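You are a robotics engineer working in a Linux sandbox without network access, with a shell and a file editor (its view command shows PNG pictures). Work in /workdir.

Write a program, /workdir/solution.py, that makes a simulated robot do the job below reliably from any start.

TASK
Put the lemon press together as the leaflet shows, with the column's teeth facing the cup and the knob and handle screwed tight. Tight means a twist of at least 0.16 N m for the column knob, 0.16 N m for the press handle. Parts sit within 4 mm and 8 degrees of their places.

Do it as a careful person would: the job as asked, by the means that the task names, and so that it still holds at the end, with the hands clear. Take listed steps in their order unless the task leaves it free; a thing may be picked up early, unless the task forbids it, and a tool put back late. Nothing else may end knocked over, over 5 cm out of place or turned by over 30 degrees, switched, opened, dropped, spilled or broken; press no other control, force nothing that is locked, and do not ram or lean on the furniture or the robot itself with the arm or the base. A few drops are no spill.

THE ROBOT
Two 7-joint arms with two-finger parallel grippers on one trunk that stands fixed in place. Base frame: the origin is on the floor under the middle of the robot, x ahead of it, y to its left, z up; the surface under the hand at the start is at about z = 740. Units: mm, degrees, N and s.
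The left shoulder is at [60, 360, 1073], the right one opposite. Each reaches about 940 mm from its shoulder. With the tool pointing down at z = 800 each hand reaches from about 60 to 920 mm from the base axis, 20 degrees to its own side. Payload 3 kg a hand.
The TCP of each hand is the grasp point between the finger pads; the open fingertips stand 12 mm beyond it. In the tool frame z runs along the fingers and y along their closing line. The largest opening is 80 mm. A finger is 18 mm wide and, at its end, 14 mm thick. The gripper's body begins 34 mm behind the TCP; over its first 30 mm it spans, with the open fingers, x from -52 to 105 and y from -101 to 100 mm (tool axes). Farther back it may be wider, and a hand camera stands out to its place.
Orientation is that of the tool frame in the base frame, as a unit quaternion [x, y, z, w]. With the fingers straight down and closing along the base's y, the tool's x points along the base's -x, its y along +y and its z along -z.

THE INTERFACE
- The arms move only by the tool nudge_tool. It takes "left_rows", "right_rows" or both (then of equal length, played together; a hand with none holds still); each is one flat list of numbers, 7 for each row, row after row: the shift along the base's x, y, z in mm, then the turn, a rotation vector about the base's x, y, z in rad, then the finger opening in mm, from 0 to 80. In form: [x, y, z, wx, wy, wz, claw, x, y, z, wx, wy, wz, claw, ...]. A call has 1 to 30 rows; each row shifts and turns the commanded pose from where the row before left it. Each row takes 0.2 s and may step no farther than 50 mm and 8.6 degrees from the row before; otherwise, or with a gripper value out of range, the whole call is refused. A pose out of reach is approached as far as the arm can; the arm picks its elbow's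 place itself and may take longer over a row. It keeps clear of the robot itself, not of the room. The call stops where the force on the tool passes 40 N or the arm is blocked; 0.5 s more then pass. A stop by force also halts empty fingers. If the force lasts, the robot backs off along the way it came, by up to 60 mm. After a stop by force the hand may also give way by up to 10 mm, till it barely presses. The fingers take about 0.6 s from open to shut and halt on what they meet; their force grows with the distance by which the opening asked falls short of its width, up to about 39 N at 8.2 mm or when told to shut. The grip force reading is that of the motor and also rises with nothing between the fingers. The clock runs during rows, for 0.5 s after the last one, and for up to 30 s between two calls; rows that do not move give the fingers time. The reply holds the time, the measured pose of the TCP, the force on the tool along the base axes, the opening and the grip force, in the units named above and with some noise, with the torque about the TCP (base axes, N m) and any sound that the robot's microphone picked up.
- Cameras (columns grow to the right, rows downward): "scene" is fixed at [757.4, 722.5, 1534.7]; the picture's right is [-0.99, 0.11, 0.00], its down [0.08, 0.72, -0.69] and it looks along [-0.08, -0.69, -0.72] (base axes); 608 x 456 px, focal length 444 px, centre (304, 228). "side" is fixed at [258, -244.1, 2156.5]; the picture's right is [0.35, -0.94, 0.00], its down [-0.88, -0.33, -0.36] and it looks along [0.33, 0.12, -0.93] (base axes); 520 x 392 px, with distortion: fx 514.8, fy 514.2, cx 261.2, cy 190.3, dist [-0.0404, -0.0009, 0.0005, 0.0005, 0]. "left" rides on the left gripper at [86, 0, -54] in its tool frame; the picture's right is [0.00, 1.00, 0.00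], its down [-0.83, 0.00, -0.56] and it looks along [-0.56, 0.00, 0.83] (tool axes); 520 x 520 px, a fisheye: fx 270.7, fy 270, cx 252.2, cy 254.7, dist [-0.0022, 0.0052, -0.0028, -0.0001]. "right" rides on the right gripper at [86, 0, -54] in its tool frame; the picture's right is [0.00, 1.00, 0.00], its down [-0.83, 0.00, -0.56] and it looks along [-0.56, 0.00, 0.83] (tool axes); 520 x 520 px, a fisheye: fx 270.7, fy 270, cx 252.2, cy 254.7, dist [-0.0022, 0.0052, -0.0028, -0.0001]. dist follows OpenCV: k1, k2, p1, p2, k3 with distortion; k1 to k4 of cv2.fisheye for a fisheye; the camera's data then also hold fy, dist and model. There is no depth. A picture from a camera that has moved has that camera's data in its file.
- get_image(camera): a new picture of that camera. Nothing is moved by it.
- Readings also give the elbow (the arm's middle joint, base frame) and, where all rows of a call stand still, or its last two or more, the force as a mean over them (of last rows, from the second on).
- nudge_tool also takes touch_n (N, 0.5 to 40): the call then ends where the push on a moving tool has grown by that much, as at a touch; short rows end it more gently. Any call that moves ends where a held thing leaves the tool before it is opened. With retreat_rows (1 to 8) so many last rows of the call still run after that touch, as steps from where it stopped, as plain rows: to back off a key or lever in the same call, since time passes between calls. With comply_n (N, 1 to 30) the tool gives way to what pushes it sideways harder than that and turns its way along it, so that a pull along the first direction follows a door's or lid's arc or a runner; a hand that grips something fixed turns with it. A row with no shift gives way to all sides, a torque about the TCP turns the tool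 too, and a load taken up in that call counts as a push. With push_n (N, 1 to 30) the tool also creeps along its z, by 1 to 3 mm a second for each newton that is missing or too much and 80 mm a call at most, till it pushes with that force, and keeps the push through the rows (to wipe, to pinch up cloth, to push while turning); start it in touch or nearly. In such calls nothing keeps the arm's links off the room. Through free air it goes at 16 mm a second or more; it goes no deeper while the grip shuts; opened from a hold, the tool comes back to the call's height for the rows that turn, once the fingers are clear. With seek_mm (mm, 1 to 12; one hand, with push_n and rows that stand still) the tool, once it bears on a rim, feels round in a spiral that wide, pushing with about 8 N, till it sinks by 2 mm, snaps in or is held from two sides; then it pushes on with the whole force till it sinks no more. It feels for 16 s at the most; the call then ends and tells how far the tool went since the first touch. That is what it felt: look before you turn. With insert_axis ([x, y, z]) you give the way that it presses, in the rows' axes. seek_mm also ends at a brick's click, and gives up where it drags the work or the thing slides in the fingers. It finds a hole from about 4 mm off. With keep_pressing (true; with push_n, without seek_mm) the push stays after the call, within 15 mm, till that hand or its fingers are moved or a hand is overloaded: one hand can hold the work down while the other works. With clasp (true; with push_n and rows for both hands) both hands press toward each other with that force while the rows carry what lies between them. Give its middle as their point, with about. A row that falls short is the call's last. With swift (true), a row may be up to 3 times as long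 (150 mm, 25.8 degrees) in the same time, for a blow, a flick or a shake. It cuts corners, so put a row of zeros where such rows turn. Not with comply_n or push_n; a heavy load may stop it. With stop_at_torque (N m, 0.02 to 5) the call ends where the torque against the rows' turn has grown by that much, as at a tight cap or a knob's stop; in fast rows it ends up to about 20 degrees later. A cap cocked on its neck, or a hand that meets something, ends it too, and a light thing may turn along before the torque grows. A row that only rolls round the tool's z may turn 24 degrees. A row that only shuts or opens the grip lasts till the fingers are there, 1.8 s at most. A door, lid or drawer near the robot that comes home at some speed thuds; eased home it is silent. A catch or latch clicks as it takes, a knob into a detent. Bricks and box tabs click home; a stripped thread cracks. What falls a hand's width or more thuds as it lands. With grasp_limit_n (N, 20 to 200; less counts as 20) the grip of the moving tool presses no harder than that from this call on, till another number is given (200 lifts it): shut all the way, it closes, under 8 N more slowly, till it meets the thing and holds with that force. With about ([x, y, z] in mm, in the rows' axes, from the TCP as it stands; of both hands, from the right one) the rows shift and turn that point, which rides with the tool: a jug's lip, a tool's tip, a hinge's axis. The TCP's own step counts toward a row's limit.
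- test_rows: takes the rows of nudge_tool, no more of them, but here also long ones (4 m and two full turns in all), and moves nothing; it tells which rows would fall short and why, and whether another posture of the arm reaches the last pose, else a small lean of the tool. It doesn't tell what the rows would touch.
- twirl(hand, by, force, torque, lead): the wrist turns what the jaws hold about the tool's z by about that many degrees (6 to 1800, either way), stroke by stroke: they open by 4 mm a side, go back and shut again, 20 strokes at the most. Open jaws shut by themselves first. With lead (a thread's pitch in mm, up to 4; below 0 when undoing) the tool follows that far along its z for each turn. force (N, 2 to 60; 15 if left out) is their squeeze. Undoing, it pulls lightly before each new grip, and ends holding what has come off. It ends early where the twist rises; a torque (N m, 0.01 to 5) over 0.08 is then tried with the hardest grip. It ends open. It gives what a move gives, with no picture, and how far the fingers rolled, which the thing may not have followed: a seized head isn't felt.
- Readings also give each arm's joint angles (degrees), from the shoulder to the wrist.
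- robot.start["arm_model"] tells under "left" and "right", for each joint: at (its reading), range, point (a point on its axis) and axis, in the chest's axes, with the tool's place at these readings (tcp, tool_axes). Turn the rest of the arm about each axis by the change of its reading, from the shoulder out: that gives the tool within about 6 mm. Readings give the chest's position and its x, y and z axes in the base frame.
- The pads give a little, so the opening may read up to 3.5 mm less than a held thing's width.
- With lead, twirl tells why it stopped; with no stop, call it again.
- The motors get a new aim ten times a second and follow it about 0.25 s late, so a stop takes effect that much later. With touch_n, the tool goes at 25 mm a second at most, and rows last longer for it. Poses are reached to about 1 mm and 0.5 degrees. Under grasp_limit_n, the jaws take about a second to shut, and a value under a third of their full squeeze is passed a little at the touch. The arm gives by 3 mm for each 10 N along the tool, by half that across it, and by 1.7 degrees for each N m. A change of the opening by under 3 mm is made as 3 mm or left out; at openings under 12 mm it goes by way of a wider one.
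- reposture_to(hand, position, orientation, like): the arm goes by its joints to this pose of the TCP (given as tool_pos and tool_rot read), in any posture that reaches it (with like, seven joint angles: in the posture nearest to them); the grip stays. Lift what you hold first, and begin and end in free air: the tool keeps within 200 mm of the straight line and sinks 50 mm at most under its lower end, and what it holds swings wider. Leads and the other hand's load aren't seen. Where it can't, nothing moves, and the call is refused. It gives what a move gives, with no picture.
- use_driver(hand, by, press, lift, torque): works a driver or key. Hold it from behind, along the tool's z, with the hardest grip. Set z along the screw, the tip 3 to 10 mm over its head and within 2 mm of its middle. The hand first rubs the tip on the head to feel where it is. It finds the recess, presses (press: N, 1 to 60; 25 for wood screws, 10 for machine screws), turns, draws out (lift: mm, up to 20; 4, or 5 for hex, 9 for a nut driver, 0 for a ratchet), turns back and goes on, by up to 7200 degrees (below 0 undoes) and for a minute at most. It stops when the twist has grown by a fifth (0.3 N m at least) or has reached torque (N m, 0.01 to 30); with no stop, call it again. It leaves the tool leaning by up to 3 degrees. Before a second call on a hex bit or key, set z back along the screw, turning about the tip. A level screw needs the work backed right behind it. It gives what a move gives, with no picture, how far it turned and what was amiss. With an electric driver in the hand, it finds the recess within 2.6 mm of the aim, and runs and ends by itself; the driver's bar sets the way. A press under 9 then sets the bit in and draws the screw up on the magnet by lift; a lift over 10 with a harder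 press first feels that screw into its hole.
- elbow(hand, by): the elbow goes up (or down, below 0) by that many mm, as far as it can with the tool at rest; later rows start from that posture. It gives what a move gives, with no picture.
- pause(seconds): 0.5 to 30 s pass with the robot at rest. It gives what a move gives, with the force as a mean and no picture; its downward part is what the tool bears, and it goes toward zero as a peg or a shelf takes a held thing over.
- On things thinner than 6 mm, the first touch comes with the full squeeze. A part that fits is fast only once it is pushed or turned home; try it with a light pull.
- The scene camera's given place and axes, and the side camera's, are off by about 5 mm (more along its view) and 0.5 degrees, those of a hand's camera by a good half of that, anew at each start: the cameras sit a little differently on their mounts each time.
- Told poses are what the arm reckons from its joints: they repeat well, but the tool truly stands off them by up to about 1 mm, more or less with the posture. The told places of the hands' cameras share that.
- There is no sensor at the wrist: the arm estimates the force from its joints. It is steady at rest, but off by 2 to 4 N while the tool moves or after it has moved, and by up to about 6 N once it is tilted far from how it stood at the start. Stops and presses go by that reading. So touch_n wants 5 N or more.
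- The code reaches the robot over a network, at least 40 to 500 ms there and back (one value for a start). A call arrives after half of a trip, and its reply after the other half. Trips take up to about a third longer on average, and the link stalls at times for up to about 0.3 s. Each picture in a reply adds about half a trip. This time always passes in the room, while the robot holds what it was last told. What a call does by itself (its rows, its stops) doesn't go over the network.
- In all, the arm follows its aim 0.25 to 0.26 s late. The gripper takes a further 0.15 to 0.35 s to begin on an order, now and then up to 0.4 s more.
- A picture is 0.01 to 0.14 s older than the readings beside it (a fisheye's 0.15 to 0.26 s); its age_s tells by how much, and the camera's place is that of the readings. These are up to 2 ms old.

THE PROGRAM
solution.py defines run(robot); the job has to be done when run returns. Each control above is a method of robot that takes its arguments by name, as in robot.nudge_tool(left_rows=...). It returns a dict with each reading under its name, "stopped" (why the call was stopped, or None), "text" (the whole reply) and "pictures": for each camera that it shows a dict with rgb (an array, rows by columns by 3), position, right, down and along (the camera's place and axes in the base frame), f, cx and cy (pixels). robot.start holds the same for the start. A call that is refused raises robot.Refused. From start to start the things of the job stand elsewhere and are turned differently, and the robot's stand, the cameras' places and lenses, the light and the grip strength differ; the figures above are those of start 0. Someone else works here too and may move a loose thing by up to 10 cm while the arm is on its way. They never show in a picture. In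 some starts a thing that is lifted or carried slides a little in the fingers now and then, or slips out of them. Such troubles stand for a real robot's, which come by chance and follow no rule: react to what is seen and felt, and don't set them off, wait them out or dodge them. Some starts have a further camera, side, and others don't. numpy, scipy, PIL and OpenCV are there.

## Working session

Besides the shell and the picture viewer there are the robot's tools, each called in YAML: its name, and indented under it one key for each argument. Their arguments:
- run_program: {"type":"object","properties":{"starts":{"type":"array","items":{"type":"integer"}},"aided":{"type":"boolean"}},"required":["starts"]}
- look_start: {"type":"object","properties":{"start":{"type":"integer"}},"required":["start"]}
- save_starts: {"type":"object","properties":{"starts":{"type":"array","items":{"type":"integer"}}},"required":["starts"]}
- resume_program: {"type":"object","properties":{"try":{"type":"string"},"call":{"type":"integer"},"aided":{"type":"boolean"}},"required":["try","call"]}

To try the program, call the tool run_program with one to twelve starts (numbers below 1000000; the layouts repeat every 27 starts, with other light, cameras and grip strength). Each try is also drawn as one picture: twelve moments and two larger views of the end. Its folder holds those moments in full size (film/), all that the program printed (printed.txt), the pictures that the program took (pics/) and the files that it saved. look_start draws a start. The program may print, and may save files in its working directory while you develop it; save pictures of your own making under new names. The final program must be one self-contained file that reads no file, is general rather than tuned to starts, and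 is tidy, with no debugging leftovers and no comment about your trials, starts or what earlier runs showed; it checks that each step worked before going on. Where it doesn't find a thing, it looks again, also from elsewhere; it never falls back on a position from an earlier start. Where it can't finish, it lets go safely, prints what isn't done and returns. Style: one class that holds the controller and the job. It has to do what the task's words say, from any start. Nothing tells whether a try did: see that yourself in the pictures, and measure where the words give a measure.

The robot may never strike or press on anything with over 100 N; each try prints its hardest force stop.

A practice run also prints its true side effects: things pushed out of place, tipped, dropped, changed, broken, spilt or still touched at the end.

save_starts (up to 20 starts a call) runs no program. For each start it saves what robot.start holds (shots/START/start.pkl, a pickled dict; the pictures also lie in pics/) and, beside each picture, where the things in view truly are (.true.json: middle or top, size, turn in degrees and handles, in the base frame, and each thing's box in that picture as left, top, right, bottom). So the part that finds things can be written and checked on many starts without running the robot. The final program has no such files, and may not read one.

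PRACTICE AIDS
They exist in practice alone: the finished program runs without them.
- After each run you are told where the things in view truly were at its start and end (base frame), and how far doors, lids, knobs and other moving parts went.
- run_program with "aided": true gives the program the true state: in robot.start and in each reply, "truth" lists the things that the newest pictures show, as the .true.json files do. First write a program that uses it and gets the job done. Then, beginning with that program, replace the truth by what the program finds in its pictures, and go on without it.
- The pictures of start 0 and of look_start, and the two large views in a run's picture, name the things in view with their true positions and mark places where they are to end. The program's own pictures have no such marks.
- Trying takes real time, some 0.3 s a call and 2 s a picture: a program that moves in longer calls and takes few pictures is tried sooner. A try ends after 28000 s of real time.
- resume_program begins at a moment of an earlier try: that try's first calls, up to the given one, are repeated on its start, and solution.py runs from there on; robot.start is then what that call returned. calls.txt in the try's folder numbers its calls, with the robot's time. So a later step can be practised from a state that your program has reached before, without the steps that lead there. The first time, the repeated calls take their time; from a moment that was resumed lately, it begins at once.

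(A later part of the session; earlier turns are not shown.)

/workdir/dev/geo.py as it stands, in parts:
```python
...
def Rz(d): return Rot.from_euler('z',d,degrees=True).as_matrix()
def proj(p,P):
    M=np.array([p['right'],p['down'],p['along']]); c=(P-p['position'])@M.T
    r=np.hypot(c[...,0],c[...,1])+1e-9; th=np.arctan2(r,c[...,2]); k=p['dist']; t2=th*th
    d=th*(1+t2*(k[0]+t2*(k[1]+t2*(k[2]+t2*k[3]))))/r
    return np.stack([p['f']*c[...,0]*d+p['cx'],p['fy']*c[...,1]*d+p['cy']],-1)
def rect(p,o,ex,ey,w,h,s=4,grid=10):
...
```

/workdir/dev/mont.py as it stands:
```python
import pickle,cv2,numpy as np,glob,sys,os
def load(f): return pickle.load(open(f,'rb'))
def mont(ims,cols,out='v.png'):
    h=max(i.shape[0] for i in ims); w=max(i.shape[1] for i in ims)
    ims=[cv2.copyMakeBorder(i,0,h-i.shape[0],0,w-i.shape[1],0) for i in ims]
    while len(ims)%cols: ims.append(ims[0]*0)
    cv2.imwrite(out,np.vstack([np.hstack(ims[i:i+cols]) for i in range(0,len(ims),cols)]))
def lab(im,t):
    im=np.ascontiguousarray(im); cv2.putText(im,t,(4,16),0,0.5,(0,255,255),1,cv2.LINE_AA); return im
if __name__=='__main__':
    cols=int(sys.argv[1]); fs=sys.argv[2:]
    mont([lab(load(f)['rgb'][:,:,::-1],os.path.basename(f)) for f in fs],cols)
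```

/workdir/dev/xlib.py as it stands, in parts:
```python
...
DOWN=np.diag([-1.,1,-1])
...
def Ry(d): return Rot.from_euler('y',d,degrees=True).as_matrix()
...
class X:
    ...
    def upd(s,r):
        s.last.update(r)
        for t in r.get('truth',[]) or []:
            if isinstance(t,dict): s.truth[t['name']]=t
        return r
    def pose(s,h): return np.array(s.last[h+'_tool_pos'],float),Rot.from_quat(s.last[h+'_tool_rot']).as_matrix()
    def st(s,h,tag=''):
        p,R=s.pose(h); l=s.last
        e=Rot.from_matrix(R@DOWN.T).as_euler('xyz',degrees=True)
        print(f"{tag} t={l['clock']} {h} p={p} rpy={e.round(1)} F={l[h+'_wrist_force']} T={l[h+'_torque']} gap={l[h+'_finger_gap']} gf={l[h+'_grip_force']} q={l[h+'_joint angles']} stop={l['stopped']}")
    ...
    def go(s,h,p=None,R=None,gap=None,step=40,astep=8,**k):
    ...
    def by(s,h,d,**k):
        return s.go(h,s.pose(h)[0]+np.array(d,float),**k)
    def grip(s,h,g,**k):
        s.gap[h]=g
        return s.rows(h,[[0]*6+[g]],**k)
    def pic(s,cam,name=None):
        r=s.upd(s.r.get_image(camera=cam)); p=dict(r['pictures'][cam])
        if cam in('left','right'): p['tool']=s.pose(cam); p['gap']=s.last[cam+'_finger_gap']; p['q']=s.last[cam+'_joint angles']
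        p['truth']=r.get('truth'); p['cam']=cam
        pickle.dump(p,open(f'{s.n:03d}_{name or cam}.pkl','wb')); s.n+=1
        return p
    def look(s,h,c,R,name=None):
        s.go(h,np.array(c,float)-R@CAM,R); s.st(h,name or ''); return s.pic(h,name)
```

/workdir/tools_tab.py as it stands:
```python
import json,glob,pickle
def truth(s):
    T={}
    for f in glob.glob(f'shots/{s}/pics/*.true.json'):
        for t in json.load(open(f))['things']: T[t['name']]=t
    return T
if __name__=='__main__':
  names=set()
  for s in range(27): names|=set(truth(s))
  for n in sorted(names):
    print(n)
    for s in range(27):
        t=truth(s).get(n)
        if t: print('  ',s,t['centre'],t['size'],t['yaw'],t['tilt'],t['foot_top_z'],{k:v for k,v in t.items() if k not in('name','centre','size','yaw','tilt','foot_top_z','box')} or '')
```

```bash
cd /workdir; cat runs/007*/printed.txt | cut -c1-1200 | grep -v '^right_\|^chest'
```

```text
{'stopped': None, 'text': 'left hand would fall short: row 2, 3 (row 2: the arm is stretched; short by 136.0 mm and 0.0 degrees; another posture of the arm reaches the last pose)', 'left hand would fall short': 'row 2, 3 (row 2: the arm is stretched; short by 136.0 mm and 0.0 degrees; another posture of the arm reaches the last pose)', 'truth': [{'name': 'press foot', 'centre': [736.0, 68.0, 776.0], 'size': [120.0, 170.0, 72.0], 'yaw': -90.0, 'tilt': 0, 'foot_top_z': [740.0, 812.0]}, {'name': 'juice cup', 'centre': [814.0, 487.0, 766.0], 'size': [56.0, 55.0, 52.0], 'yaw': 170.0, 'tilt': 0, 'foot_top_z': [740.0, 792.0]}, {'name': 'toothed column', 'centre': [859.0, 368.0, 847.0], 'size': [28.0, 28.0, 202.0], 'yaw': 35.0, 'tilt': 0, 'foot_top_z': [746.0, 948.0]}, {'name': 'ring arm', 'centre': [685.0, 313.0, 753.0], 'size': [92.0, 134.0, 26.0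], 'yaw': -82.0, 'tilt': 0, 'foot_top_z': [740.0, 766.0]}, {'name': 'juice funnel', 'centre': [688.0, -341.0, 764.0], 'size': [105.0, 82.0, 48.0], 'yaw': -148.0, 'tilt': 0, 'foot_top_z': [740.0, 788.0]}, {'name': 'strainer cone', 'centre': [900.0, 184.0, 758.0], 'size': [74.0, 74.0, 36.0], 'yaw': -177.0, 'tilt': 0, 'foot_top_z': [740.0, 776.0]}, 
every row is in reach
 t=4.8 left p=[781.2  68.5 997.4] rpy=[ 0.   0.2 90. ] F=[-0.7, -0.6, -0.1] T=[0.17, -0.07, -0.02] gap=79.9 gf=0.1 q=[22.9, 50.7, -1.7, 52.2, 1.6, 77.1, 111.4] stop=None
aim [781.  68. 797.] t=6.8 left p=[780.1  68.2 856.9] rpy=[ 0.2 -0.4 90. ] F=[-0.5, -1.7, -0.5] T=[0.36, -0.15, 0.19] gap=79.9 gf=0.1 q=[23.4, 58.0, -2.2, 59.8, 1.8, 62.5, 111.4] stop=None
zero t=8.6 left p=[780.   66.8 856.5] rpy=[ 0.2 -0.4 90. ] F=[0.0, -1.4, -1.2] T=[0.29, 0.05, 0.19] gap=79.9 gf=0.1 q=[23.5, 58.3, -2.2, 59.4, 1.8, 62.6, 111.5] stop=None
zero t=9.8 left p=[780.1  66.9 856.4] rpy=[ 0.2 -0.4 90. ] F=[0.2, -1.5, -1.2] T=[0.3, 0.08, 0.2] gap=79.9 gf=0.1 q=[23.5, 58.3, -2.2, 59.4, 1.8, 62.6, 111.5] stop=None
zero t=10.9 left p=[780.1  66.9 856.5] rpy=[ 0.2 -0.4 90. ] F=[0.0, -1.5, -1.2] T=[0.3, 0.03, 0.19] gap=79.9 gf=0.1 q=[23.5, 58.3, -2.2, 59.4, 1.8, 62.6, 111.5] stop=None
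+.3x t=12.1 left p=[781.2  67.1 856.5] rpy=[ 0.2 -0.4 90. ] F=[0.0, -1.2, 0.5] T=[0.28, 0.09, 0.2] gap=79.9 gf=0.1 q=[23.4, 58.6, -2.2, 58.9, 1.8, 62.9, 111.4] stop=None
+.3x t=13.2 left p=[781.2  67.1 856.5] rpy=[ 0.2 -0.4 90. ] F=[0.0, -1.3, 0.3] T=[0.26, 0.08, 0.2] gap=79.9 gf=0.1 q=[23.4, 58.5, -2.2, 58.9, 1.8, 62.9, 111.5] stop=None
+.3x t=14.4 left p=[781.2  67.1 856.5] rpy=[ 0.2 -0.4 90. ] F=[0.2, -1.4, 0.6] T=[0.29, 0.1, 0.21] gap=79.9 gf=0.1 q=[23.4, 58.5, -2.2, 58.9, 1.8, 62.9, 111.5] stop=None
+.3x t=15.5 left p=[781.2  67.1 856.5] rpy=[ 0.2 -0.4 90. ] F=[0.1, -1.4, 0.7] T=[0.29, 0.09, 0.19] gap=79.9 gf=0.1 q=[23.4, 58.5, -2.2, 58.9, 1.8, 62.9, 111.4] stop=None
+.3x t=16.7 left p=[782.3  67.  856.4] rpy=[ 0.2 -0.4 90. ] F=[-0.5, 0.3, -0.1] T=[0.06, 0.04, 0.17] gap=79.9 gf=0.1 q=[23.4, 58.9, -2.2, 58.3, 1.8, 63.1, 111.4] stop=None
-.3y t=17.8 left p=[782.3  66.9 856.5] rpy=[ 0.2 -0.4 90. ] F=[-0.4, 0.3, 0.2] T=[0.08, 0.05, 0.15] gap=79.9 gf=0.0 q=[23.4, 58.8, -2.2, 58.4, 1.8, 63.1, 111.4] stop=None
-.3y t=18.9 left p=[782.3  66.9 856.5] rpy=[ 0.2 -0.4 90. ] F=[-0.4, 0.3, 0.0] T=[0.08, 0.06, 0.15] gap=79.9 gf=0.1 q=[23.4, 58.8, -2.2, 58.4, 1.8, 63.1, 111.4] stop=None
-.3y t=20.1 left p=[782.   66.1 856.7] rpy=[ 0.2 -0.4 90.5] F=[-1.0, 0.1, 0.4] T=[0.11, -0.01, 0.17] gap=79.9 gf=0.0 q=[23.5, 59.0, -2.3, 58.1, 1.9, 63.2, 112.0] stop=None
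corr t=21.2 left p=[781.1  68.2 856.3] rpy=[-0.3  0.2 90. ] F=[-0.2, -1.1, -1.2] T=[0.27, 0.0, 0.07] gap=79.9 gf=0.1 q=[23.2, 57.7, -2.1, 60.5, 2.0, 61.4, 111.1] stop=None
corr t=22.4 left p=[781.1  68.2 857.4] rpy=[ 0.2  0.1 90. ] F=[-1.2, -1.5, -1.2] T=[0.26, -0.13, 0.05] gap=79.9 gf=0.0 q=[23.2, 58.1, -2.0, 59.6, 2.1, 62.5, 111.1] stop=None
corr t=23.6 left p=[780.7  68.1 857. ] rpy=[-0.3  0.2 90. ] F=[-1.2, -1.5, -0.1] T=[0.25, -0.08, 0.08] gap=79.9 gf=0.2 q=[23.3, 57.7, -2.1, 60.6, 2.0, 61.4, 111.2] stop=None
pause t=25.6 left p=[780.9  68.  857.1] rpy=[-0.3  0.2 90. ] F=[-0.9, -1.5, 0.2] T=[0.25, -0.03, 0.09] gap=79.9 gf=0.2 q=[23.3, 57.7, -2.1, 60.6, 2.0, 61.4, 111.2] stop=None
down t=28.0 left p=[780.8  67.8 796.3] rpy=[ 0.2  0.1 90. ] F=[-1.1, -1.3, 0.5] T=[0.19, -0.17, 0.15] gap=79.9 gf=0.0 q=[23.2, 64.3, -2.1, 57.5, 2.4, 58.5, 111.0] stop=None
clock: 30.2
left_tool_pos: [781.0, 67.7, 796.6]
left_tool_rot: [0.707, -0.707, -0.003, -0.001]
left_wrist_force: [-1.1, -0.5, 0.2]
left_mean force: [-1.19, -0.57, 0.32]
left_torque: [0.26, 0.04, 0.21]
left_finger_gap: 40.0
left_grip_force: 22.2
left_joint angles: [23.4, 64.4, -2.3, 57.2, 2.2, 58.6, 111.3]
left_elbow: [356.1, 236.0, 1134.9]
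left joints allow a turn about the tool's z of: [340.0, -10.0]
lift t=36.2 left p=[780.4  67.7 826.9] rpy=[ 0.2  0.  89.8] F=[-0.1, 0.0, -17.5] T=[0.08, -0.52, 0.16] gap=40.5 gf=21.9 q=[23.5, 60.7, -2.3, 59.4, 2.4, 60.0, 111.0] stop=None
{'name': 'press foot', 'centre': [736.0, 68.0, 804.0], 'size': [120.0, 170.0, 72.0], 'yaw': -90.0, 'tilt': 2, 'foot_top_z': [765.0, 843.0]}
moved t=42.2 left p=[640.   60.4 826.9] rpy=[ 0.3  0.2 20.2] F=[-1.9, -0.9, -18.2] T=[-0.18, -0.37, 0.15] gap=40.8 gf=22.3 q=[16.3, 37.7, 11.9, 102.9, -11.2, 40.9, 54.5] stop=None
{'name': 'press foot', 'centre': [625.0, 102.0, 802.0], 'size': [120.0, 170.0, 72.0], 'yaw': -160.0, 'tilt': 3, 'foot_top_z': [761.0, 843.0]}
clock: 46.1
left_tool_pos: [640.5, 59.7, 799.6]
left_tool_rot: [-0.176, 0.984, 0.005, 0.001]
left_wrist_force: [-1.0, -0.4, -17.1]
left_torque: [-0.27, -0.34, 0.08]
left_finger_gap: 40.2
left_grip_force: 21.8
left_joint angles: [17.3, 40.8, 10.8, 102.1, -12.2, 38.6, 55.4]
left_elbow: [310.9, 265.9, 1259.0]
left joints allow a turn about the tool's z of: [290.0, -100.0]
stopped in row 12 (left hand): the force on the tool changed by as much as was asked; the commanded pose now lies on the row's line, as far along as the tool got
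set t=46.1 left p=[640.5  59.7 799.6] rpy=[ 0.5 -0.2 20.3] F=[-1.0, -0.4, -17.1] T=[-0.27, -0.34, 0.08] gap=40.2 gf=21.8 q=[17.3, 40.8, 10.8, 102.1, -12.2, 38.6, 55.4] stop=stopped in row 12 (left hand): the force on the tool changed by as much as was asked; the commanded pose now lies on the row's line, as far along as the tool got
clock: 47.8
left_tool_pos: [640.0, 60.4, 799.8]
left_tool_rot: [-0.175, 0.985, 0.001, 0.0]
left_wrist_force: [0.1, -1.2, -0.9]
left_mean force: [-0.67, -0.76, -3.89]
left_torque: [0.27, 0.07, 0.02]
left_finger_gap: 79.9
left_grip_force: 0.1
left_joint angles: [16.9, 40.7, 11.1, 102.4, -11.9, 38.1, 55.0]
left_elbow: [310.9, 267.0, 1260.1]
left joints allow a turn about the tool's z of: [290.0, -100.0]
{'name': 'press foot', 'centre': [625.0, 102.0, 776.0], 'size': [120.0, 170.0, 72.0], 'yaw': -160.0, 'tilt': 0, 'foot_top_z': [740.0, 812.0]}
real 17.842381477355957
```

```bash
cd /workdir; python3 -c "
import sys; sys.path.insert(0,'dev')
from geo import *
from tools_tab import truth
L_=np.array([60,360]);R_=np.array([60,-360])
def d(p): return '%4d/%4d'%(np.hypot(*(p[:2]-L_)),np.hypot(*(p[:2]-R_)))
def m(p): return '%s%4d'%(('L',np.hypot(*(p[:2]-L_))) if p[1]>0 else ('R',np.hypot(*(p[:2]-R_))))
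print('s  yaw  post  stud cupring | cup col arm fun cone spr head knob handle')
for s in range(27):
    T=truth(s); f=T['press foot']; c=np.array(f['centre']); R=Rz(f['yaw'])
    print('%2d %4d'%(s,f['yaw']),d(c+R@[0,45,0]),d(c+R@[40,45,0]),d(c+R@[0,-27,0]),'|',*[m(np.array(T[n]['centre'])) for n in ['juice cup','toothed column','ring arm','juice funnel','strainer cone','return spring','press head','column knob','press handle']])
"
cat > dev/orth.py <<'E'
from geo import *
import pickle
ims=[]
for s in map(int,sys.argv[1:]):
    d=pickle.load(open(f'/workdir/shots/{s}/start.pkl','rb'))['pictures']
    a=rect(d['left'],[780,300,740],np.array([0,-1.,0]),np.array([1.,0,0]),600,600,1,100) if 1 else 0
    def r(p,y):
        u,v=np.meshgrid(np.arange(0,650,2.),np.arange(0,600,2.))
        P=np.stack([1100-v,y-u,0*u+740],-1); q=proj(p,P).astype(np.float32)
        return cv2.remap(np.ascontiguousarray(p['rgb'][:,:,::-1]),q[...,0],q[...,1],cv2.INTER_LINEAR)
    im=np.hstack([r(d['left'],650),r(d['right'],0)])
    for x in (550,600): cv2.line(im,(0,(1100-x)//2),(20,(1100-x)//2),(0,255,0))
    ims.append(lab(im,str(s)))
mont(ims,2)
E
python3 dev/orth.py 1 2 3 5 9 10 11 15 21 24
```

```text
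s  yaw  post  stud cupring | cup col arm fun cone spr head knob handle
 0   79  675/ 646  660/ 673  741/ 701 | L 666 L 890 L 647 R 626 R 785 L 696 R 638 L 790 L 880
 1  -86  802/ 878  818/ 861  736/ 814 | L 659 L 780 L 602 R 606 R 678 L 739 R 684 R 527 L 777
 2   17  689/ 754  719/ 792  739/ 735 | L 661 L 727 L 587 R 663 R 725 L 823 R 600 R 641 L 753
 3 -106  759/ 802  766/ 774  688/ 755 | L 606 L 742 L 566 R 660 R 752 L 786 R 632 R 561 L 775
 4  -27  694/ 806  734/ 824  690/ 742 | L 651 L 712 L 568 R 621 L 858 L 806 R 729 R 589 L 701
 5  -93  803/ 771  822/ 753  740/ 708 | L 657 L 827 L 650 R 588 R 766 L 583 R 626 R 769 L 845
 6 -103  779/ 769  791/ 744  710/ 715 | L 556 L 845 L 646 R 608 R 725 L 677 R 616 R 754 L 879
 7   -2  733/ 784  770/ 818  764/ 746 | L 874 L 772 L 606 R 708 R 765 L 889 R 605 R 773 L 767
 8 -144  731/ 710  716/ 671  665/ 705 | L 781 L 796 L 663 R 619 R 767 L 805 R 613 R 758 L 783
 9  108  827/ 862  801/ 869  883/ 933 | R 670 L 750 L 605 R 742 R 734 L 601 R 569 R 642 L 755
10  109  844/ 951  822/ 960  904/1021 | L 623 L 743 L 607 R 698 R 797 R 719 R 617 R 640 L 741
11  -93  849/ 831  866/ 813  783/ 767 | L 679 L 716 L 580 R 607 L 873 R 635 R 668 R 759 L 745
12   88  688/ 703  670/ 727  753/ 764 | L 847 L 714 L 583 R 600 R 731 R 883 R 655 R 710 L 733
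13   98  695/ 702  671/ 719  753/ 769 | L 867 L 734 L 609 R 597 R 758 L 671 R 614 R 736 L 736
14  -90  777/ 838  793/ 818  711/ 777 | L 764 L 799 L 626 R 628 L 858 L 714 R 670 R 756 L 844
15   94  838/ 945  826/ 964  906/1009 | L 750 L 745 L 615 R 585 R 724 L 624 R 733 L 586 L 748
16  -92  813/ 793  831/ 775  749/ 729 | L 768 L 858 L 663 R 607 R 739 L 526 R 694 R 645 L 834
17  -88  769/ 816  787/ 798  705/ 753 | L 595 L 729 L 606 R 632 R 754 L 864 R 633 R 633 L 729
18  -62  764/ 898  793/ 894  714/ 826 | L 755 L 753 L 613 R 586 R 803 L 861 R 676 R 729 L 756
19   68  662/ 752  662/ 787  734/ 792 | L 673 L 715 L 580 R 703 L 866 L 847 R 767 R 625 L 711
20  -91  777/ 820  793/ 800  711/ 759 | L 567 L 827 L 609 R 647 R 755 L 748 R 659 R 582 L 849
21   97  681/ 651  655/ 668  737/ 717 | L 569 L 731 L 596 R 689 L 819 R 803 R 709 R 580 L 758
22  -98  743/ 800  754/ 775  674/ 746 | L 859 L 749 L 592 R 639 R 778 L 721 R 679 R 585 L 739
23  -86  789/ 774  811/ 759  729/ 708 | L 692 L 870 L 698 R 582 R 712 L 769 R 576 R 701 L 907
24  -92  789/ 860  803/ 839  721/ 801 | L 558 L 874 L 745 R 645 L 588 L 690 R 680 R 676 L 896
25  -62  807/ 831  839/ 832  765/ 759 | L 515 L 727 L 575 R 660 R 729 L 777 R 614 R 758 L 729
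26  -90  781/ 852  797/ 832  715/ 791 | L 628 L 783 L 593 R 715 R 808 L 859 R 635 R 591 L 769
```

View /workdir/v.png

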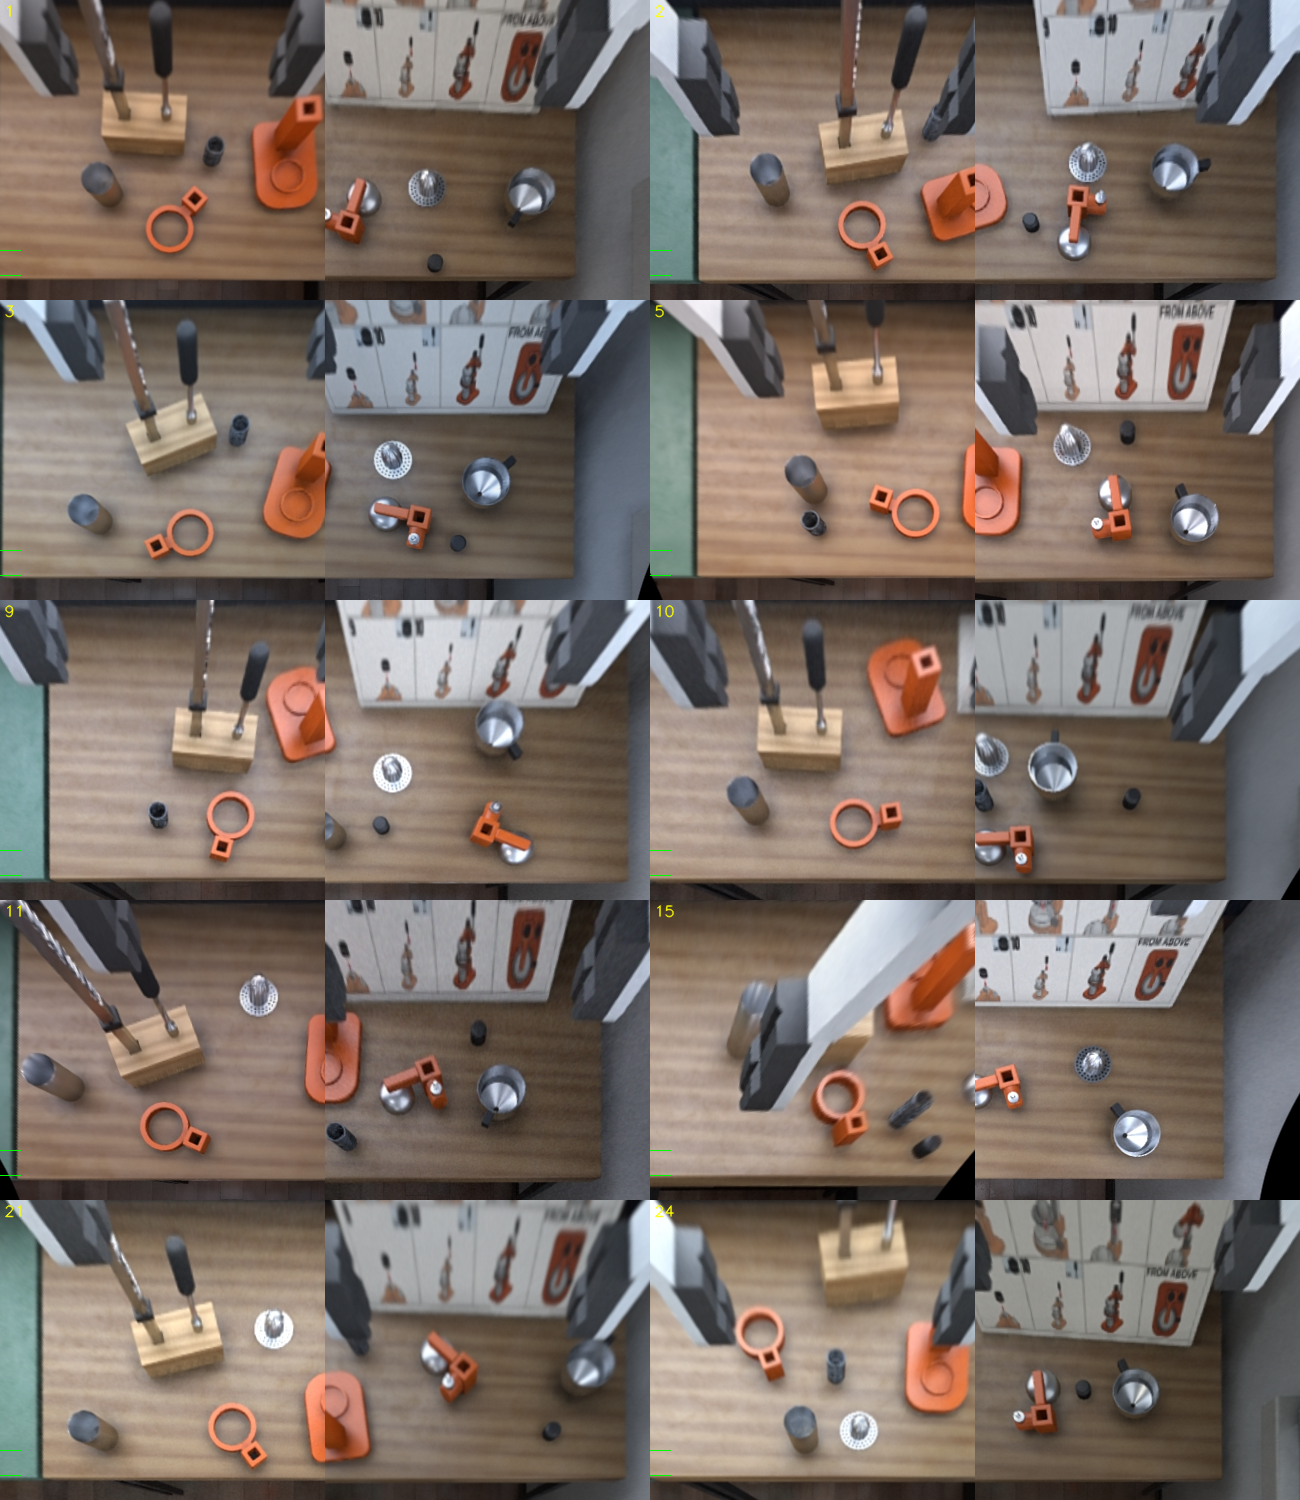

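```bash
cd /workdir; cat > dev/e5.py <<'E'
OFF={'press foot':(0,45),'ring arm':(0,51),'juice funnel':(-11.5,0),'press head':(-10.5,43.5)}
PARK={'left':[520,400,1080],'right':[520,-400,1080]}
class A(X):
    def frame(s,n):
        t=s.truth[n]; R=Rz(t['yaw']); o=np.array(t['centre'])+R@[*OFF.get(n,(0,0)),0]; o[2]=t['foot_top_z'][0]; return o,t['yaw']
    def yaw(s,h):
        if not hasattr(s,'yw'): s.yw={'left':0,'right':0}
        R=s.pose(h)[1]@DOWN.T; y=np.degrees(np.arctan2(R[1,0],R[0,0])); q=s.last[h+'_joint angles'][6]
        ref=(q-15) if h=='left' else (15-q)
        return y+360*round((ref-y)/360)
    def to(s,h,p,yaw,**k):
        y0=s.yaw(h); p0=s.pose(h)[0]; n=max(1,math.ceil(abs(yaw-y0)/120))
        for i in range(1,n+1): r=s.go(h,p0+(np.array(p)-p0)*i/n,Rz(y0+(yaw-y0)*i/n)@DOWN,**k)
        return r
    def fine(s,h,p,yaw):
        for i in range(4):
            s.to(h,p,yaw)
            if np.linalg.norm(s.pose(h)[0]-p)<0.5: break
    def up(s,h,z=1060): s.go(h,[*s.pose(h)[0][:2],z],step=25)
    def wrap(s,h,y,sym=360):
        c=-50 if h=='left' else 50
        if sym<360: c=0
        return y+sym*round((c-y)/sym)
    def show(s,n): t=s.truth[n]; print('   ',n,t['centre'],t['yaw'],'tilt',t['tilt'],t['foot_top_z'])
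    def pick(s,h,n,loc,ryaw,gap,sym=360,yaw=None,**k):
        o,y=s.frame(n); p=o+Rz(y)@np.array(loc,float); ty=s.wrap(h,y+ryaw,sym) if yaw is None else yaw
        s.up(h); s.to(h,[p[0],p[1],1060],ty,gap=gap); s.fine(h,p+[0,0,50],ty); s.pic(h,'pre_'+n.split()[-1])
        s.go(h,p,Rz(ty)@DOWN,step=8,touch_n=8); s.st(h,'at '+n)
        s.grip(h,0,**k); s.st(h,'grip'); s.pic(h,'grip_'+n.split()[-1])
        s.rel=(Rz(-y)@(s.pose(h)[0]-o),s.yaw(h)-y)
        s.by(h,[0,0,45],step=5); s.upd(s.r.pause(seconds=.6)); s.st(h,'lifted'); s.pic(h,'held_'+n.split()[-1]); s.show(n)
    def side(s,h,n,c):
        o='left' if h=='right' else 'right'; sg=1 if o=='right' else -1
        R=Rz(90*sg)@Ry(-30)@DOWN
        s.look(o,np.array(c)+[0,-sg*300,20],R,'side_'+n)
    def park(s,h): s.up(h,1100); s.to(h,PARK[h],0)
    def place(s,h,n,o,y,hover,depth,free=False,safe=1060,**k):
        rp,ry=s.rel
        if free: ty=y; y=ty-ry
        else: ty=s.wrap(h,y+ry)
        p=np.array(o,float)+Rz(y)@rp
        s.up(h,safe); s.to(h,[p[0],p[1],safe],ty,step=25); s.fine(h,p+[0,0,hover],ty); s.st(h,'hover'); s.pic(h,'hover_'+n.split()[-1]); s.show(n)
        r=s.go(h,p+[0,0,-depth],Rz(ty)@DOWN,step=3,touch_n=7); s.st(h,f'down aim {p}'); s.pic(h,'down_'+n.split()[-1]); s.show(n)
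    def release(s,h,n,extra=12):
        s.grip(h,min(80,s.last[h+'_finger_gap']+extra)); print('   ',[l for l in s.last['text'].split('\n') if 'sound' in l or 'hear' in l]); s.by(h,[0,0,50],step=8); s.pic(h,'rel_'+n.split()[-1]); s.show(n); s.up(h,1100)
def run(robot):
    x=A(robot); T=x.truth
    x.park('right')
    x.pick('left','press foot',(0,0,55),90,60,sym=180)
    x.rel=(x.rel[0],x.rel[1])
    p=np.array([710,20,740.]); ty=x.yaw('left')+(-90-x.frame('press foot')[1])
    x.to('left',[710,20,810],ty,step=10); x.by('left',[0,0,-20],step=2,touch_n=15); x.release('left','press foot')
    o,y=x.frame('press foot'); Rf=Rz(y)
    n='juice cup'; x.pick('left',n,(0,0,38),0,80,yaw=0); x.place('left',n,o+Rf@[0,-72,12],0,15,4,free=True); x.release('left',n)
    n='toothed column'; x.pick('left',n,(0,0,176),90,40,sym=180)
    x.up('left',1060); x.to('left',[650,20,1060],0); x.side('left','col',[650,20,950]); x.park('right')
    x.place('left',n,o+[0,0,12],y,70,14); x.release('left',n)
    n='ring arm'; x.pick('left',n,(41,-72,13),90,30)
    x.place('left',n,o+[0,0,90],y,135,10); x.release('left',n); x.park('left')
    n='juice funnel'; x.pick('right',n,(54,0,45),0,35,sym=180)
    x.up('right',1000); x.to('right',[600,-20,1000],0); x.side('right','funnel',[600,-20,960]); x.park('left')
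    x.place('right',n,o+Rf@[0,-72,75],y,50,15); x.release('right',n)
E
cat dev/xlib.py dev/e5.py > solution.py
```

```text
(no output)
```

run_program:
  starts: [3]
  aided: true

```text
start 3: the program ran to its end; ended at 216 s after 134 calls; force stops 0; side effects: none; picture: runs/008_start3/film.png
truly, at the start (base frame, mm): press foot middle [709.0, 59.0, 776.0], turned -106.0 degrees; juice cup middle [658.0, 459.0, 766.0], turned 132.0 degrees; toothed column middle [802.0, 340.0, 847.0], turned 22.0 degrees; ring arm middle [623.0, 293.0, 753.0], turned 25.0 degrees; juice funnel middle [719.0, -317.0, 764.0], turned -50.0 degrees; strainer cone middle [779.0, -137.0, 758.0], turned -138.0 degrees; return spring middle [826.0, 180.0, 758.0], turned -72.0 degrees; press head middle [656.0, -149.0, 763.0], turned 168.0 degrees; column knob middle [613.0, -265.0, 750.0], turned 5.0 degrees; press handle middle [830.0, 271.0, 833.0], turned -68.0 degrees; drying block middle [815.0, 308.0, 764.0], turned -68.0 degrees; press leaflet middle [966.0, -229.0, 873.0], turned -89.0 degrees
truly, at the end (base frame, mm): press foot middle [665.0, 20.0, 776.0], turned -90.0 degrees; juice cup middle [641.0, 20.0, 778.0], turned 133.0 degrees; toothed column middle [710.0, 20.0, 853.0], turned -90.0 degrees; ring arm middle [661.0, 20.0, 848.0], turned -90.0 degrees; juice funnel middle [639.0, 9.0, 836.0], turned -90.0 degrees; strainer cone middle [779.0, -137.0, 758.0], turned -138.0 degrees; return spring middle [826.0, 180.0, 758.0], turned -72.0 degrees; press head middle [656.0, -149.0, 763.0], turned 168.0 degrees; column knob middle [613.0, -265.0, 750.0], turned 5.0 degrees; press handle middle [830.0, 271.0, 833.0], turned -68.0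 degrees; drying block middle [815.0, 308.0, 764.0], turned -68.0 degrees
.2] F=[-0.5, -0.3, -2.1] T=[-0.04, -0.23, 0.01] gap=10.8 gf=38.9 q=[24.9, 36.9, -18.4, 112.0, 19.8, 34.1, 108.6] stop=None
    ring arm [623.0, 293.0, 798.0] 25.0 tilt 0 [784.0, 811.0]
hover t=149.3 left p=[638.5 -21.  977.7] rpy=[-0.  -0.1  0.1] F=[-0.3, 0.4, -4.3] T=[-0.1, 0.11, 0.04] gap=10.8 gf=39.3 q=[36.6, 30.3, -4.0, 89.7, 2.2, 60.0, 32.2] stop=None
    ring arm [660.0, 19.0, 977.0] -90.0 tilt 3 [960.0, 993.0]
down aim [638.50814532 -20.86886213 842.3       ] t=160.0 left p=[639.5 -20.8 847.6] rpy=[ 0.1 -0.6  0.1] F=[0.5, 1.6, -1.4] T=[-0.1, -0.11, 0.06] gap=10.8 gf=39.2 q=[36.2, 40.8, -3.2, 92.8, 2.3, 46.1, 32.2] stop=stopped in row 16 (left hand): the force on the tool changed by as much as was asked; the commanded pose now lies on the row's line, as far along as the tool got
    ring arm [661.0, 19.0, 849.0] -90.0 tilt 1 [835.0, 862.0]
    []
    ring arm [661.0, 20.0, 848.0] -90.0 tilt 2 [832.0, 863.0]
at juice funnel t=178.5 right p=[ 747.1 -349.5  784.4] rpy=[  0.1   0.2 -50.1] F=[0.9, 1.3, 1.5] T=[-0.16, -0.08, 0.1] gap=35.3 gf=0.0 q=[0.9, 46.8, -0.1, 92.6, 0.4, 40.7, 50.5] stop=None
grip t=179.7 right p=[ 746.3 -349.8  784.6] rpy=[  0.1   0.2 -50.1] F=[1.5, 0.8, 1.2] T=[-0.26, -0.03, 0.05] gap=13.6 gf=39.2 q=[0.9, 46.6, -0.1, 92.8, 0.4, 40.6, 50.6] stop=None
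lifted t=183.6 right p=[ 746.9 -349.9  829.2] rpy=[  0.1   0.  -50.1] F=[0.3, -1.3, 0.0] T=[-0.04, -0.26, -0.19] gap=13.6 gf=38.6 q=[1.0, 41.7, -0.3, 94.0, 0.4, 44.3, 50.5] stop=None
    juice funnel [719.0, -317.0, 809.0] -50.0 tilt 0 [785.0, 833.0]
side_funnel t=191.9 left p=[599.9 177.9 976.2] rpy=[ -0.1 -30.2 -90.2] F=[-0.4, 0.1, -2.2] T=[-0.11, -0.11, -0.07] gap=23.1 gf=0.0 q=[34.5, 9.9, -22.9, 123.9, 45.6, 50.3, -109.3] stop=None
hover t=205.2 right p=[637.2 -33.8 909.2] rpy=[  0.2   0.  -90.2] F=[0.2, -0.3, 1.0] T=[-0.08, -0.23, 0.07] gap=13.6 gf=38.9 q=[31.8, 30.2, -2.6, 100.7, 1.6, 49.1, 118.6] stop=None
    juice funnel [638.0, 9.0, 888.0] -90.0 tilt 0 [864.0, 913.0]
down aim [637.8295797  -34.17435948 859.6       ] t=210.4 right p=[638.2 -34.  856.3] rpy=[  0.5   0.3 -90.2] F=[-2.3, 0.7, 0.8] T=[-0.11, -0.47, 0.06] gap=13.6 gf=39.3 q=[37.6, 35.5, -9.0, 101.2, 7.6, 43.3, 114.9] stop=stopped in row 22 (right hand): the force on the tool changed by as much as was asked; the commanded pose now lies on the row's line, as far along as the tool got
    juice funnel [639.0, 9.0, 836.0] -90.0 tilt 2 [811.0, 862.0]
    []
    juice funnel [639.0, 9.0, 836.0] -90.0 tilt 2 [810.0, 861.0]
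```

```bash
cd /workdir; cat runs/008*/printed.txt | sed 's/q=\[.*\] stop/stop/' | cut -c1-260; ls runs/008*
```

```text
at press foot t=13.4 left p=[751.3  47.4 794.6] rpy=[  0.   -0.2 -15.9] F=[-0.7, -0.4, 0.4] T=[0.04, -0.01, 0.0] gap=59.8 gf=0.1 stop=None
grip t=15.2 left p=[751.4  46.9 794.8] rpy=[ -0.1  -0.2 -16. ] F=[-0.4, 0.1, 0.2] T=[0.08, -0.03, -0.1] gap=39.9 gf=38.9 stop=None
lifted t=19.9 left p=[752.1  47.3 840.1] rpy=[ -0.1   0.1 -16. ] F=[-0.2, 0.4, -19.1] T=[-0.07, -0.45, 0.14] gap=39.9 gf=38.9 stop=None
    press foot [712.0, 58.0, 811.0] -106.0 tilt 9 [761.0, 860.0]
    []
    press foot [665.0, 20.0, 776.0] -90.0 tilt 0 [740.0, 812.0]
at juice cup t=43.8 left p=[657.8 458.1 778.9] rpy=[ 0.2 -0.3 -0.3] F=[-0.2, 0.3, 0.5] T=[-0.07, -0.11, 0.18] gap=80.1 gf=0.0 stop=None
grip t=45.7 left p=[657.6 458.2 778.4] rpy=[ 0.2 -0.3 -0.3] F=[-0.1, 0.5, 0.4] T=[-0.08, -0.05, 0.22] gap=54.2 gf=39.3 stop=None
lifted t=49.7 left p=[656.8 458.3 823.6] rpy=[ 0.2 -0.3 -0.3] F=[-0.9, 1.2, -0.6] T=[-0.11, 0.01, 0.11] gap=54.2 gf=39.0 stop=None
    juice cup [658.0, 458.0, 811.0] 131.0 tilt 0 [785.0, 837.0]
hover t=61.3 left p=[637.6  19.3 805.9] rpy=[-0.1  0.   0.3] F=[-0.7, 0.7, -1.1] T=[0.09, -0.13, 0.02] gap=54.2 gf=38.6 stop=None
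    juice cup [638.0, 19.0, 794.0] 131.0 tilt 0 [767.0, 820.0]
down aim [637.60481681  19.19760967 790.4       ] t=63.6 left p=[638.4  18.3 795.1] rpy=[-0.1 -0.  -0.1] F=[-0.7, 0.2, -1.0] T=[0.1, -0.12, 0.13] gap=54.2 gf=38.4 stop=stopped in row 7 (left hand): the force on the tool changed by as much as was asked; the com
    juice cup [639.0, 18.0, 783.0] 131.0 tilt 0 [757.0, 809.0]
    []
    juice cup [641.0, 20.0, 778.0] 133.0 tilt 0 [752.0, 804.0]
at toothed column t=79.0 left p=[802.2 340.1 921.9] rpy=[ -0.1  -0.2 -68.4] F=[-0.5, 0.2, -0.2] T=[0.02, -0.02, 0.09] gap=40.2 gf=0.1 stop=None
grip t=80.3 left p=[801.9 339.9 922. ] rpy=[  0.2  -0.1 -68.2] F=[-0.2, 0.5, 0.4] T=[-0.02, -0.08, 0.06] gap=17.8 gf=39.2 stop=None
lifted t=84.3 left p=[802.2 340.1 966.6] rpy=[  0.2  -0.1 -68.2] F=[0.8, 0.2, -5.7] T=[0.15, 0.08, 0.01] gap=17.8 gf=39.4 stop=None
    toothed column [802.0, 341.0, 892.0] 22.0 tilt 0 [791.0, 993.0]
side_col t=91.4 right p=[ 650.2 -178.6  965.8] rpy=[  0.  -30.1  90.2] F=[-0.1, 0.3, -0.9] T=[-0.03, -0.34, -0.01] gap=80.1 gf=0.0 stop=None
hover t=104.6 left p=[710.   20.4 997.7] rpy=[  0.    0.  179.5] F=[-0.3, -0.2, -5.1] T=[0.09, 0.01, 0.1] gap=17.8 gf=38.9 stop=None
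    toothed column [711.0, 20.0, 923.0] -90.0 tilt 0 [822.0, 1024.0]
down aim [709.94474227  20.13017904 928.        ] t=110.7 left p=[710.1  19.8 928.1] rpy=[-1.000e-01 -1.000e-01  1.795e+02] F=[-0.3, 0.6, -3.4] T=[0.05, 0.0, 0.21] gap=17.8 gf=39.4 stop=stopped in row 26 (left hand): the force on the tool changed by as much as
    toothed column [711.0, 20.0, 853.0] -90.0 tilt 0 [752.0, 954.0]
    []
    toothed column [710.0, 20.0, 853.0] -90.0 tilt 0 [752.0, 954.0]
at ring arm t=135.4 left p=[668.6 291.7 753.2] rpy=[ 1.000e-01 -1.000e-01  1.152e+02] F=[-0.6, 0.9, 0.4] T=[-0.17, -0.12, 0.19] gap=29.7 gf=0.0 stop=None
grip t=136.6 left p=[668.7 291.7 752.3] rpy=[ 1.000e-01 -1.000e-01  1.152e+02] F=[-0.4, 1.2, 0.2] T=[-0.26, -0.18, 0.23] gap=10.8 gf=39.1 stop=None
lifted t=140.5 left p=[668.6 291.3 797.4] rpy=[  0.    0.  115.2] F=[-0.5, -0.3, -2.1] T=[-0.04, -0.23, 0.01] gap=10.8 gf=38.9 stop=None
    ring arm [623.0, 293.0, 798.0] 25.0 tilt 0 [784.0, 811.0]
hover t=149.3 left p=[638.5 -21.  977.7] rpy=[-0.  -0.1  0.1] F=[-0.3, 0.4, -4.3] T=[-0.1, 0.11, 0.04] gap=10.8 gf=39.3 stop=None
    ring arm [660.0, 19.0, 977.0] -90.0 tilt 3 [960.0, 993.0]
down aim [638.50814532 -20.86886213 842.3       ] t=160.0 left p=[639.5 -20.8 847.6] rpy=[ 0.1 -0.6  0.1] F=[0.5, 1.6, -1.4] T=[-0.1, -0.11, 0.06] gap=10.8 gf=39.2 stop=stopped in row 16 (left hand): the force on the tool changed by as much as was asked; the c
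    ring arm [661.0, 19.0, 849.0] -90.0 tilt 1 [835.0, 862.0]
    []
    ring arm [661.0, 20.0, 848.0] -90.0 tilt 2 [832.0, 863.0]
at juice funnel t=178.5 right p=[ 747.1 -349.5  784.4] rpy=[  0.1   0.2 -50.1] F=[0.9, 1.3, 1.5] T=[-0.16, -0.08, 0.1] gap=35.3 gf=0.0 stop=None
grip t=179.7 right p=[ 746.3 -349.8  784.6] rpy=[  0.1   0.2 -50.1] F=[1.5, 0.8, 1.2] T=[-0.26, -0.03, 0.05] gap=13.6 gf=39.2 stop=None
lifted t=183.6 right p=[ 746.9 -349.9  829.2] rpy=[  0.1   0.  -50.1] F=[0.3, -1.3, 0.0] T=[-0.04, -0.26, -0.19] gap=13.6 gf=38.6 stop=None
    juice funnel [719.0, -317.0, 809.0] -50.0 tilt 0 [785.0, 833.0]
side_funnel t=191.9 left p=[599.9 177.9 976.2] rpy=[ -0.1 -30.2 -90.2] F=[-0.4, 0.1, -2.2] T=[-0.11, -0.11, -0.07] gap=23.1 gf=0.0 stop=None
hover t=205.2 right p=[637.2 -33.8 909.2] rpy=[  0.2   0.  -90.2] F=[0.2, -0.3, 1.0] T=[-0.08, -0.23, 0.07] gap=13.6 gf=38.9 stop=None
    juice funnel [638.0, 9.0, 888.0] -90.0 tilt 0 [864.0, 913.0]
down aim [637.8295797  -34.17435948 859.6       ] t=210.4 right p=[638.2 -34.  856.3] rpy=[  0.5   0.3 -90.2] F=[-2.3, 0.7, 0.8] T=[-0.11, -0.47, 0.06] gap=13.6 gf=39.3 stop=stopped in row 22 (right hand): the force on the tool changed by as much as was asked;
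    juice funnel [639.0, 9.0, 836.0] -90.0 tilt 2 [811.0, 862.0]
    []
    juice funnel [639.0, 9.0, 836.0] -90.0 tilt 2 [810.0, 861.0]
000_pre_foot.pkl
001_grip_foot.pkl
002_held_foot.pkl
003_rel_foot.pkl
004_pre_cup.pkl
005_grip_cup.pkl
006_held_cup.pkl
007_hover_cup.pkl
008_down_cup.pkl
009_rel_cup.pkl
010_pre_column.pkl
011_grip_column.pkl
012_held_column.pkl
013_side_col.pkl
014_hover_column.pkl
015_down_column.pkl
016_rel_column.pkl
017_pre_arm.pkl
018_grip_arm.pkl
019_held_arm.pkl
020_hover_arm.pkl
021_down_arm.pkl
022_rel_arm.pkl
023_pre_funnel.pkl
024_grip_funnel.pkl
025_held_funnel.pkl
026_side_funnel.pkl
027_hover_funnel.pkl
028_down_funnel.pkl
029_rel_funnel.pkl
calls.txt
film
film.png
pics
printed.txt
solution.py
```

```bash
cd /workdir; python3 dev/mont.py 3 runs/008*/0{07,12,13,14,19,20,22,26,27}*.pkl
```

```text
(no output)
```

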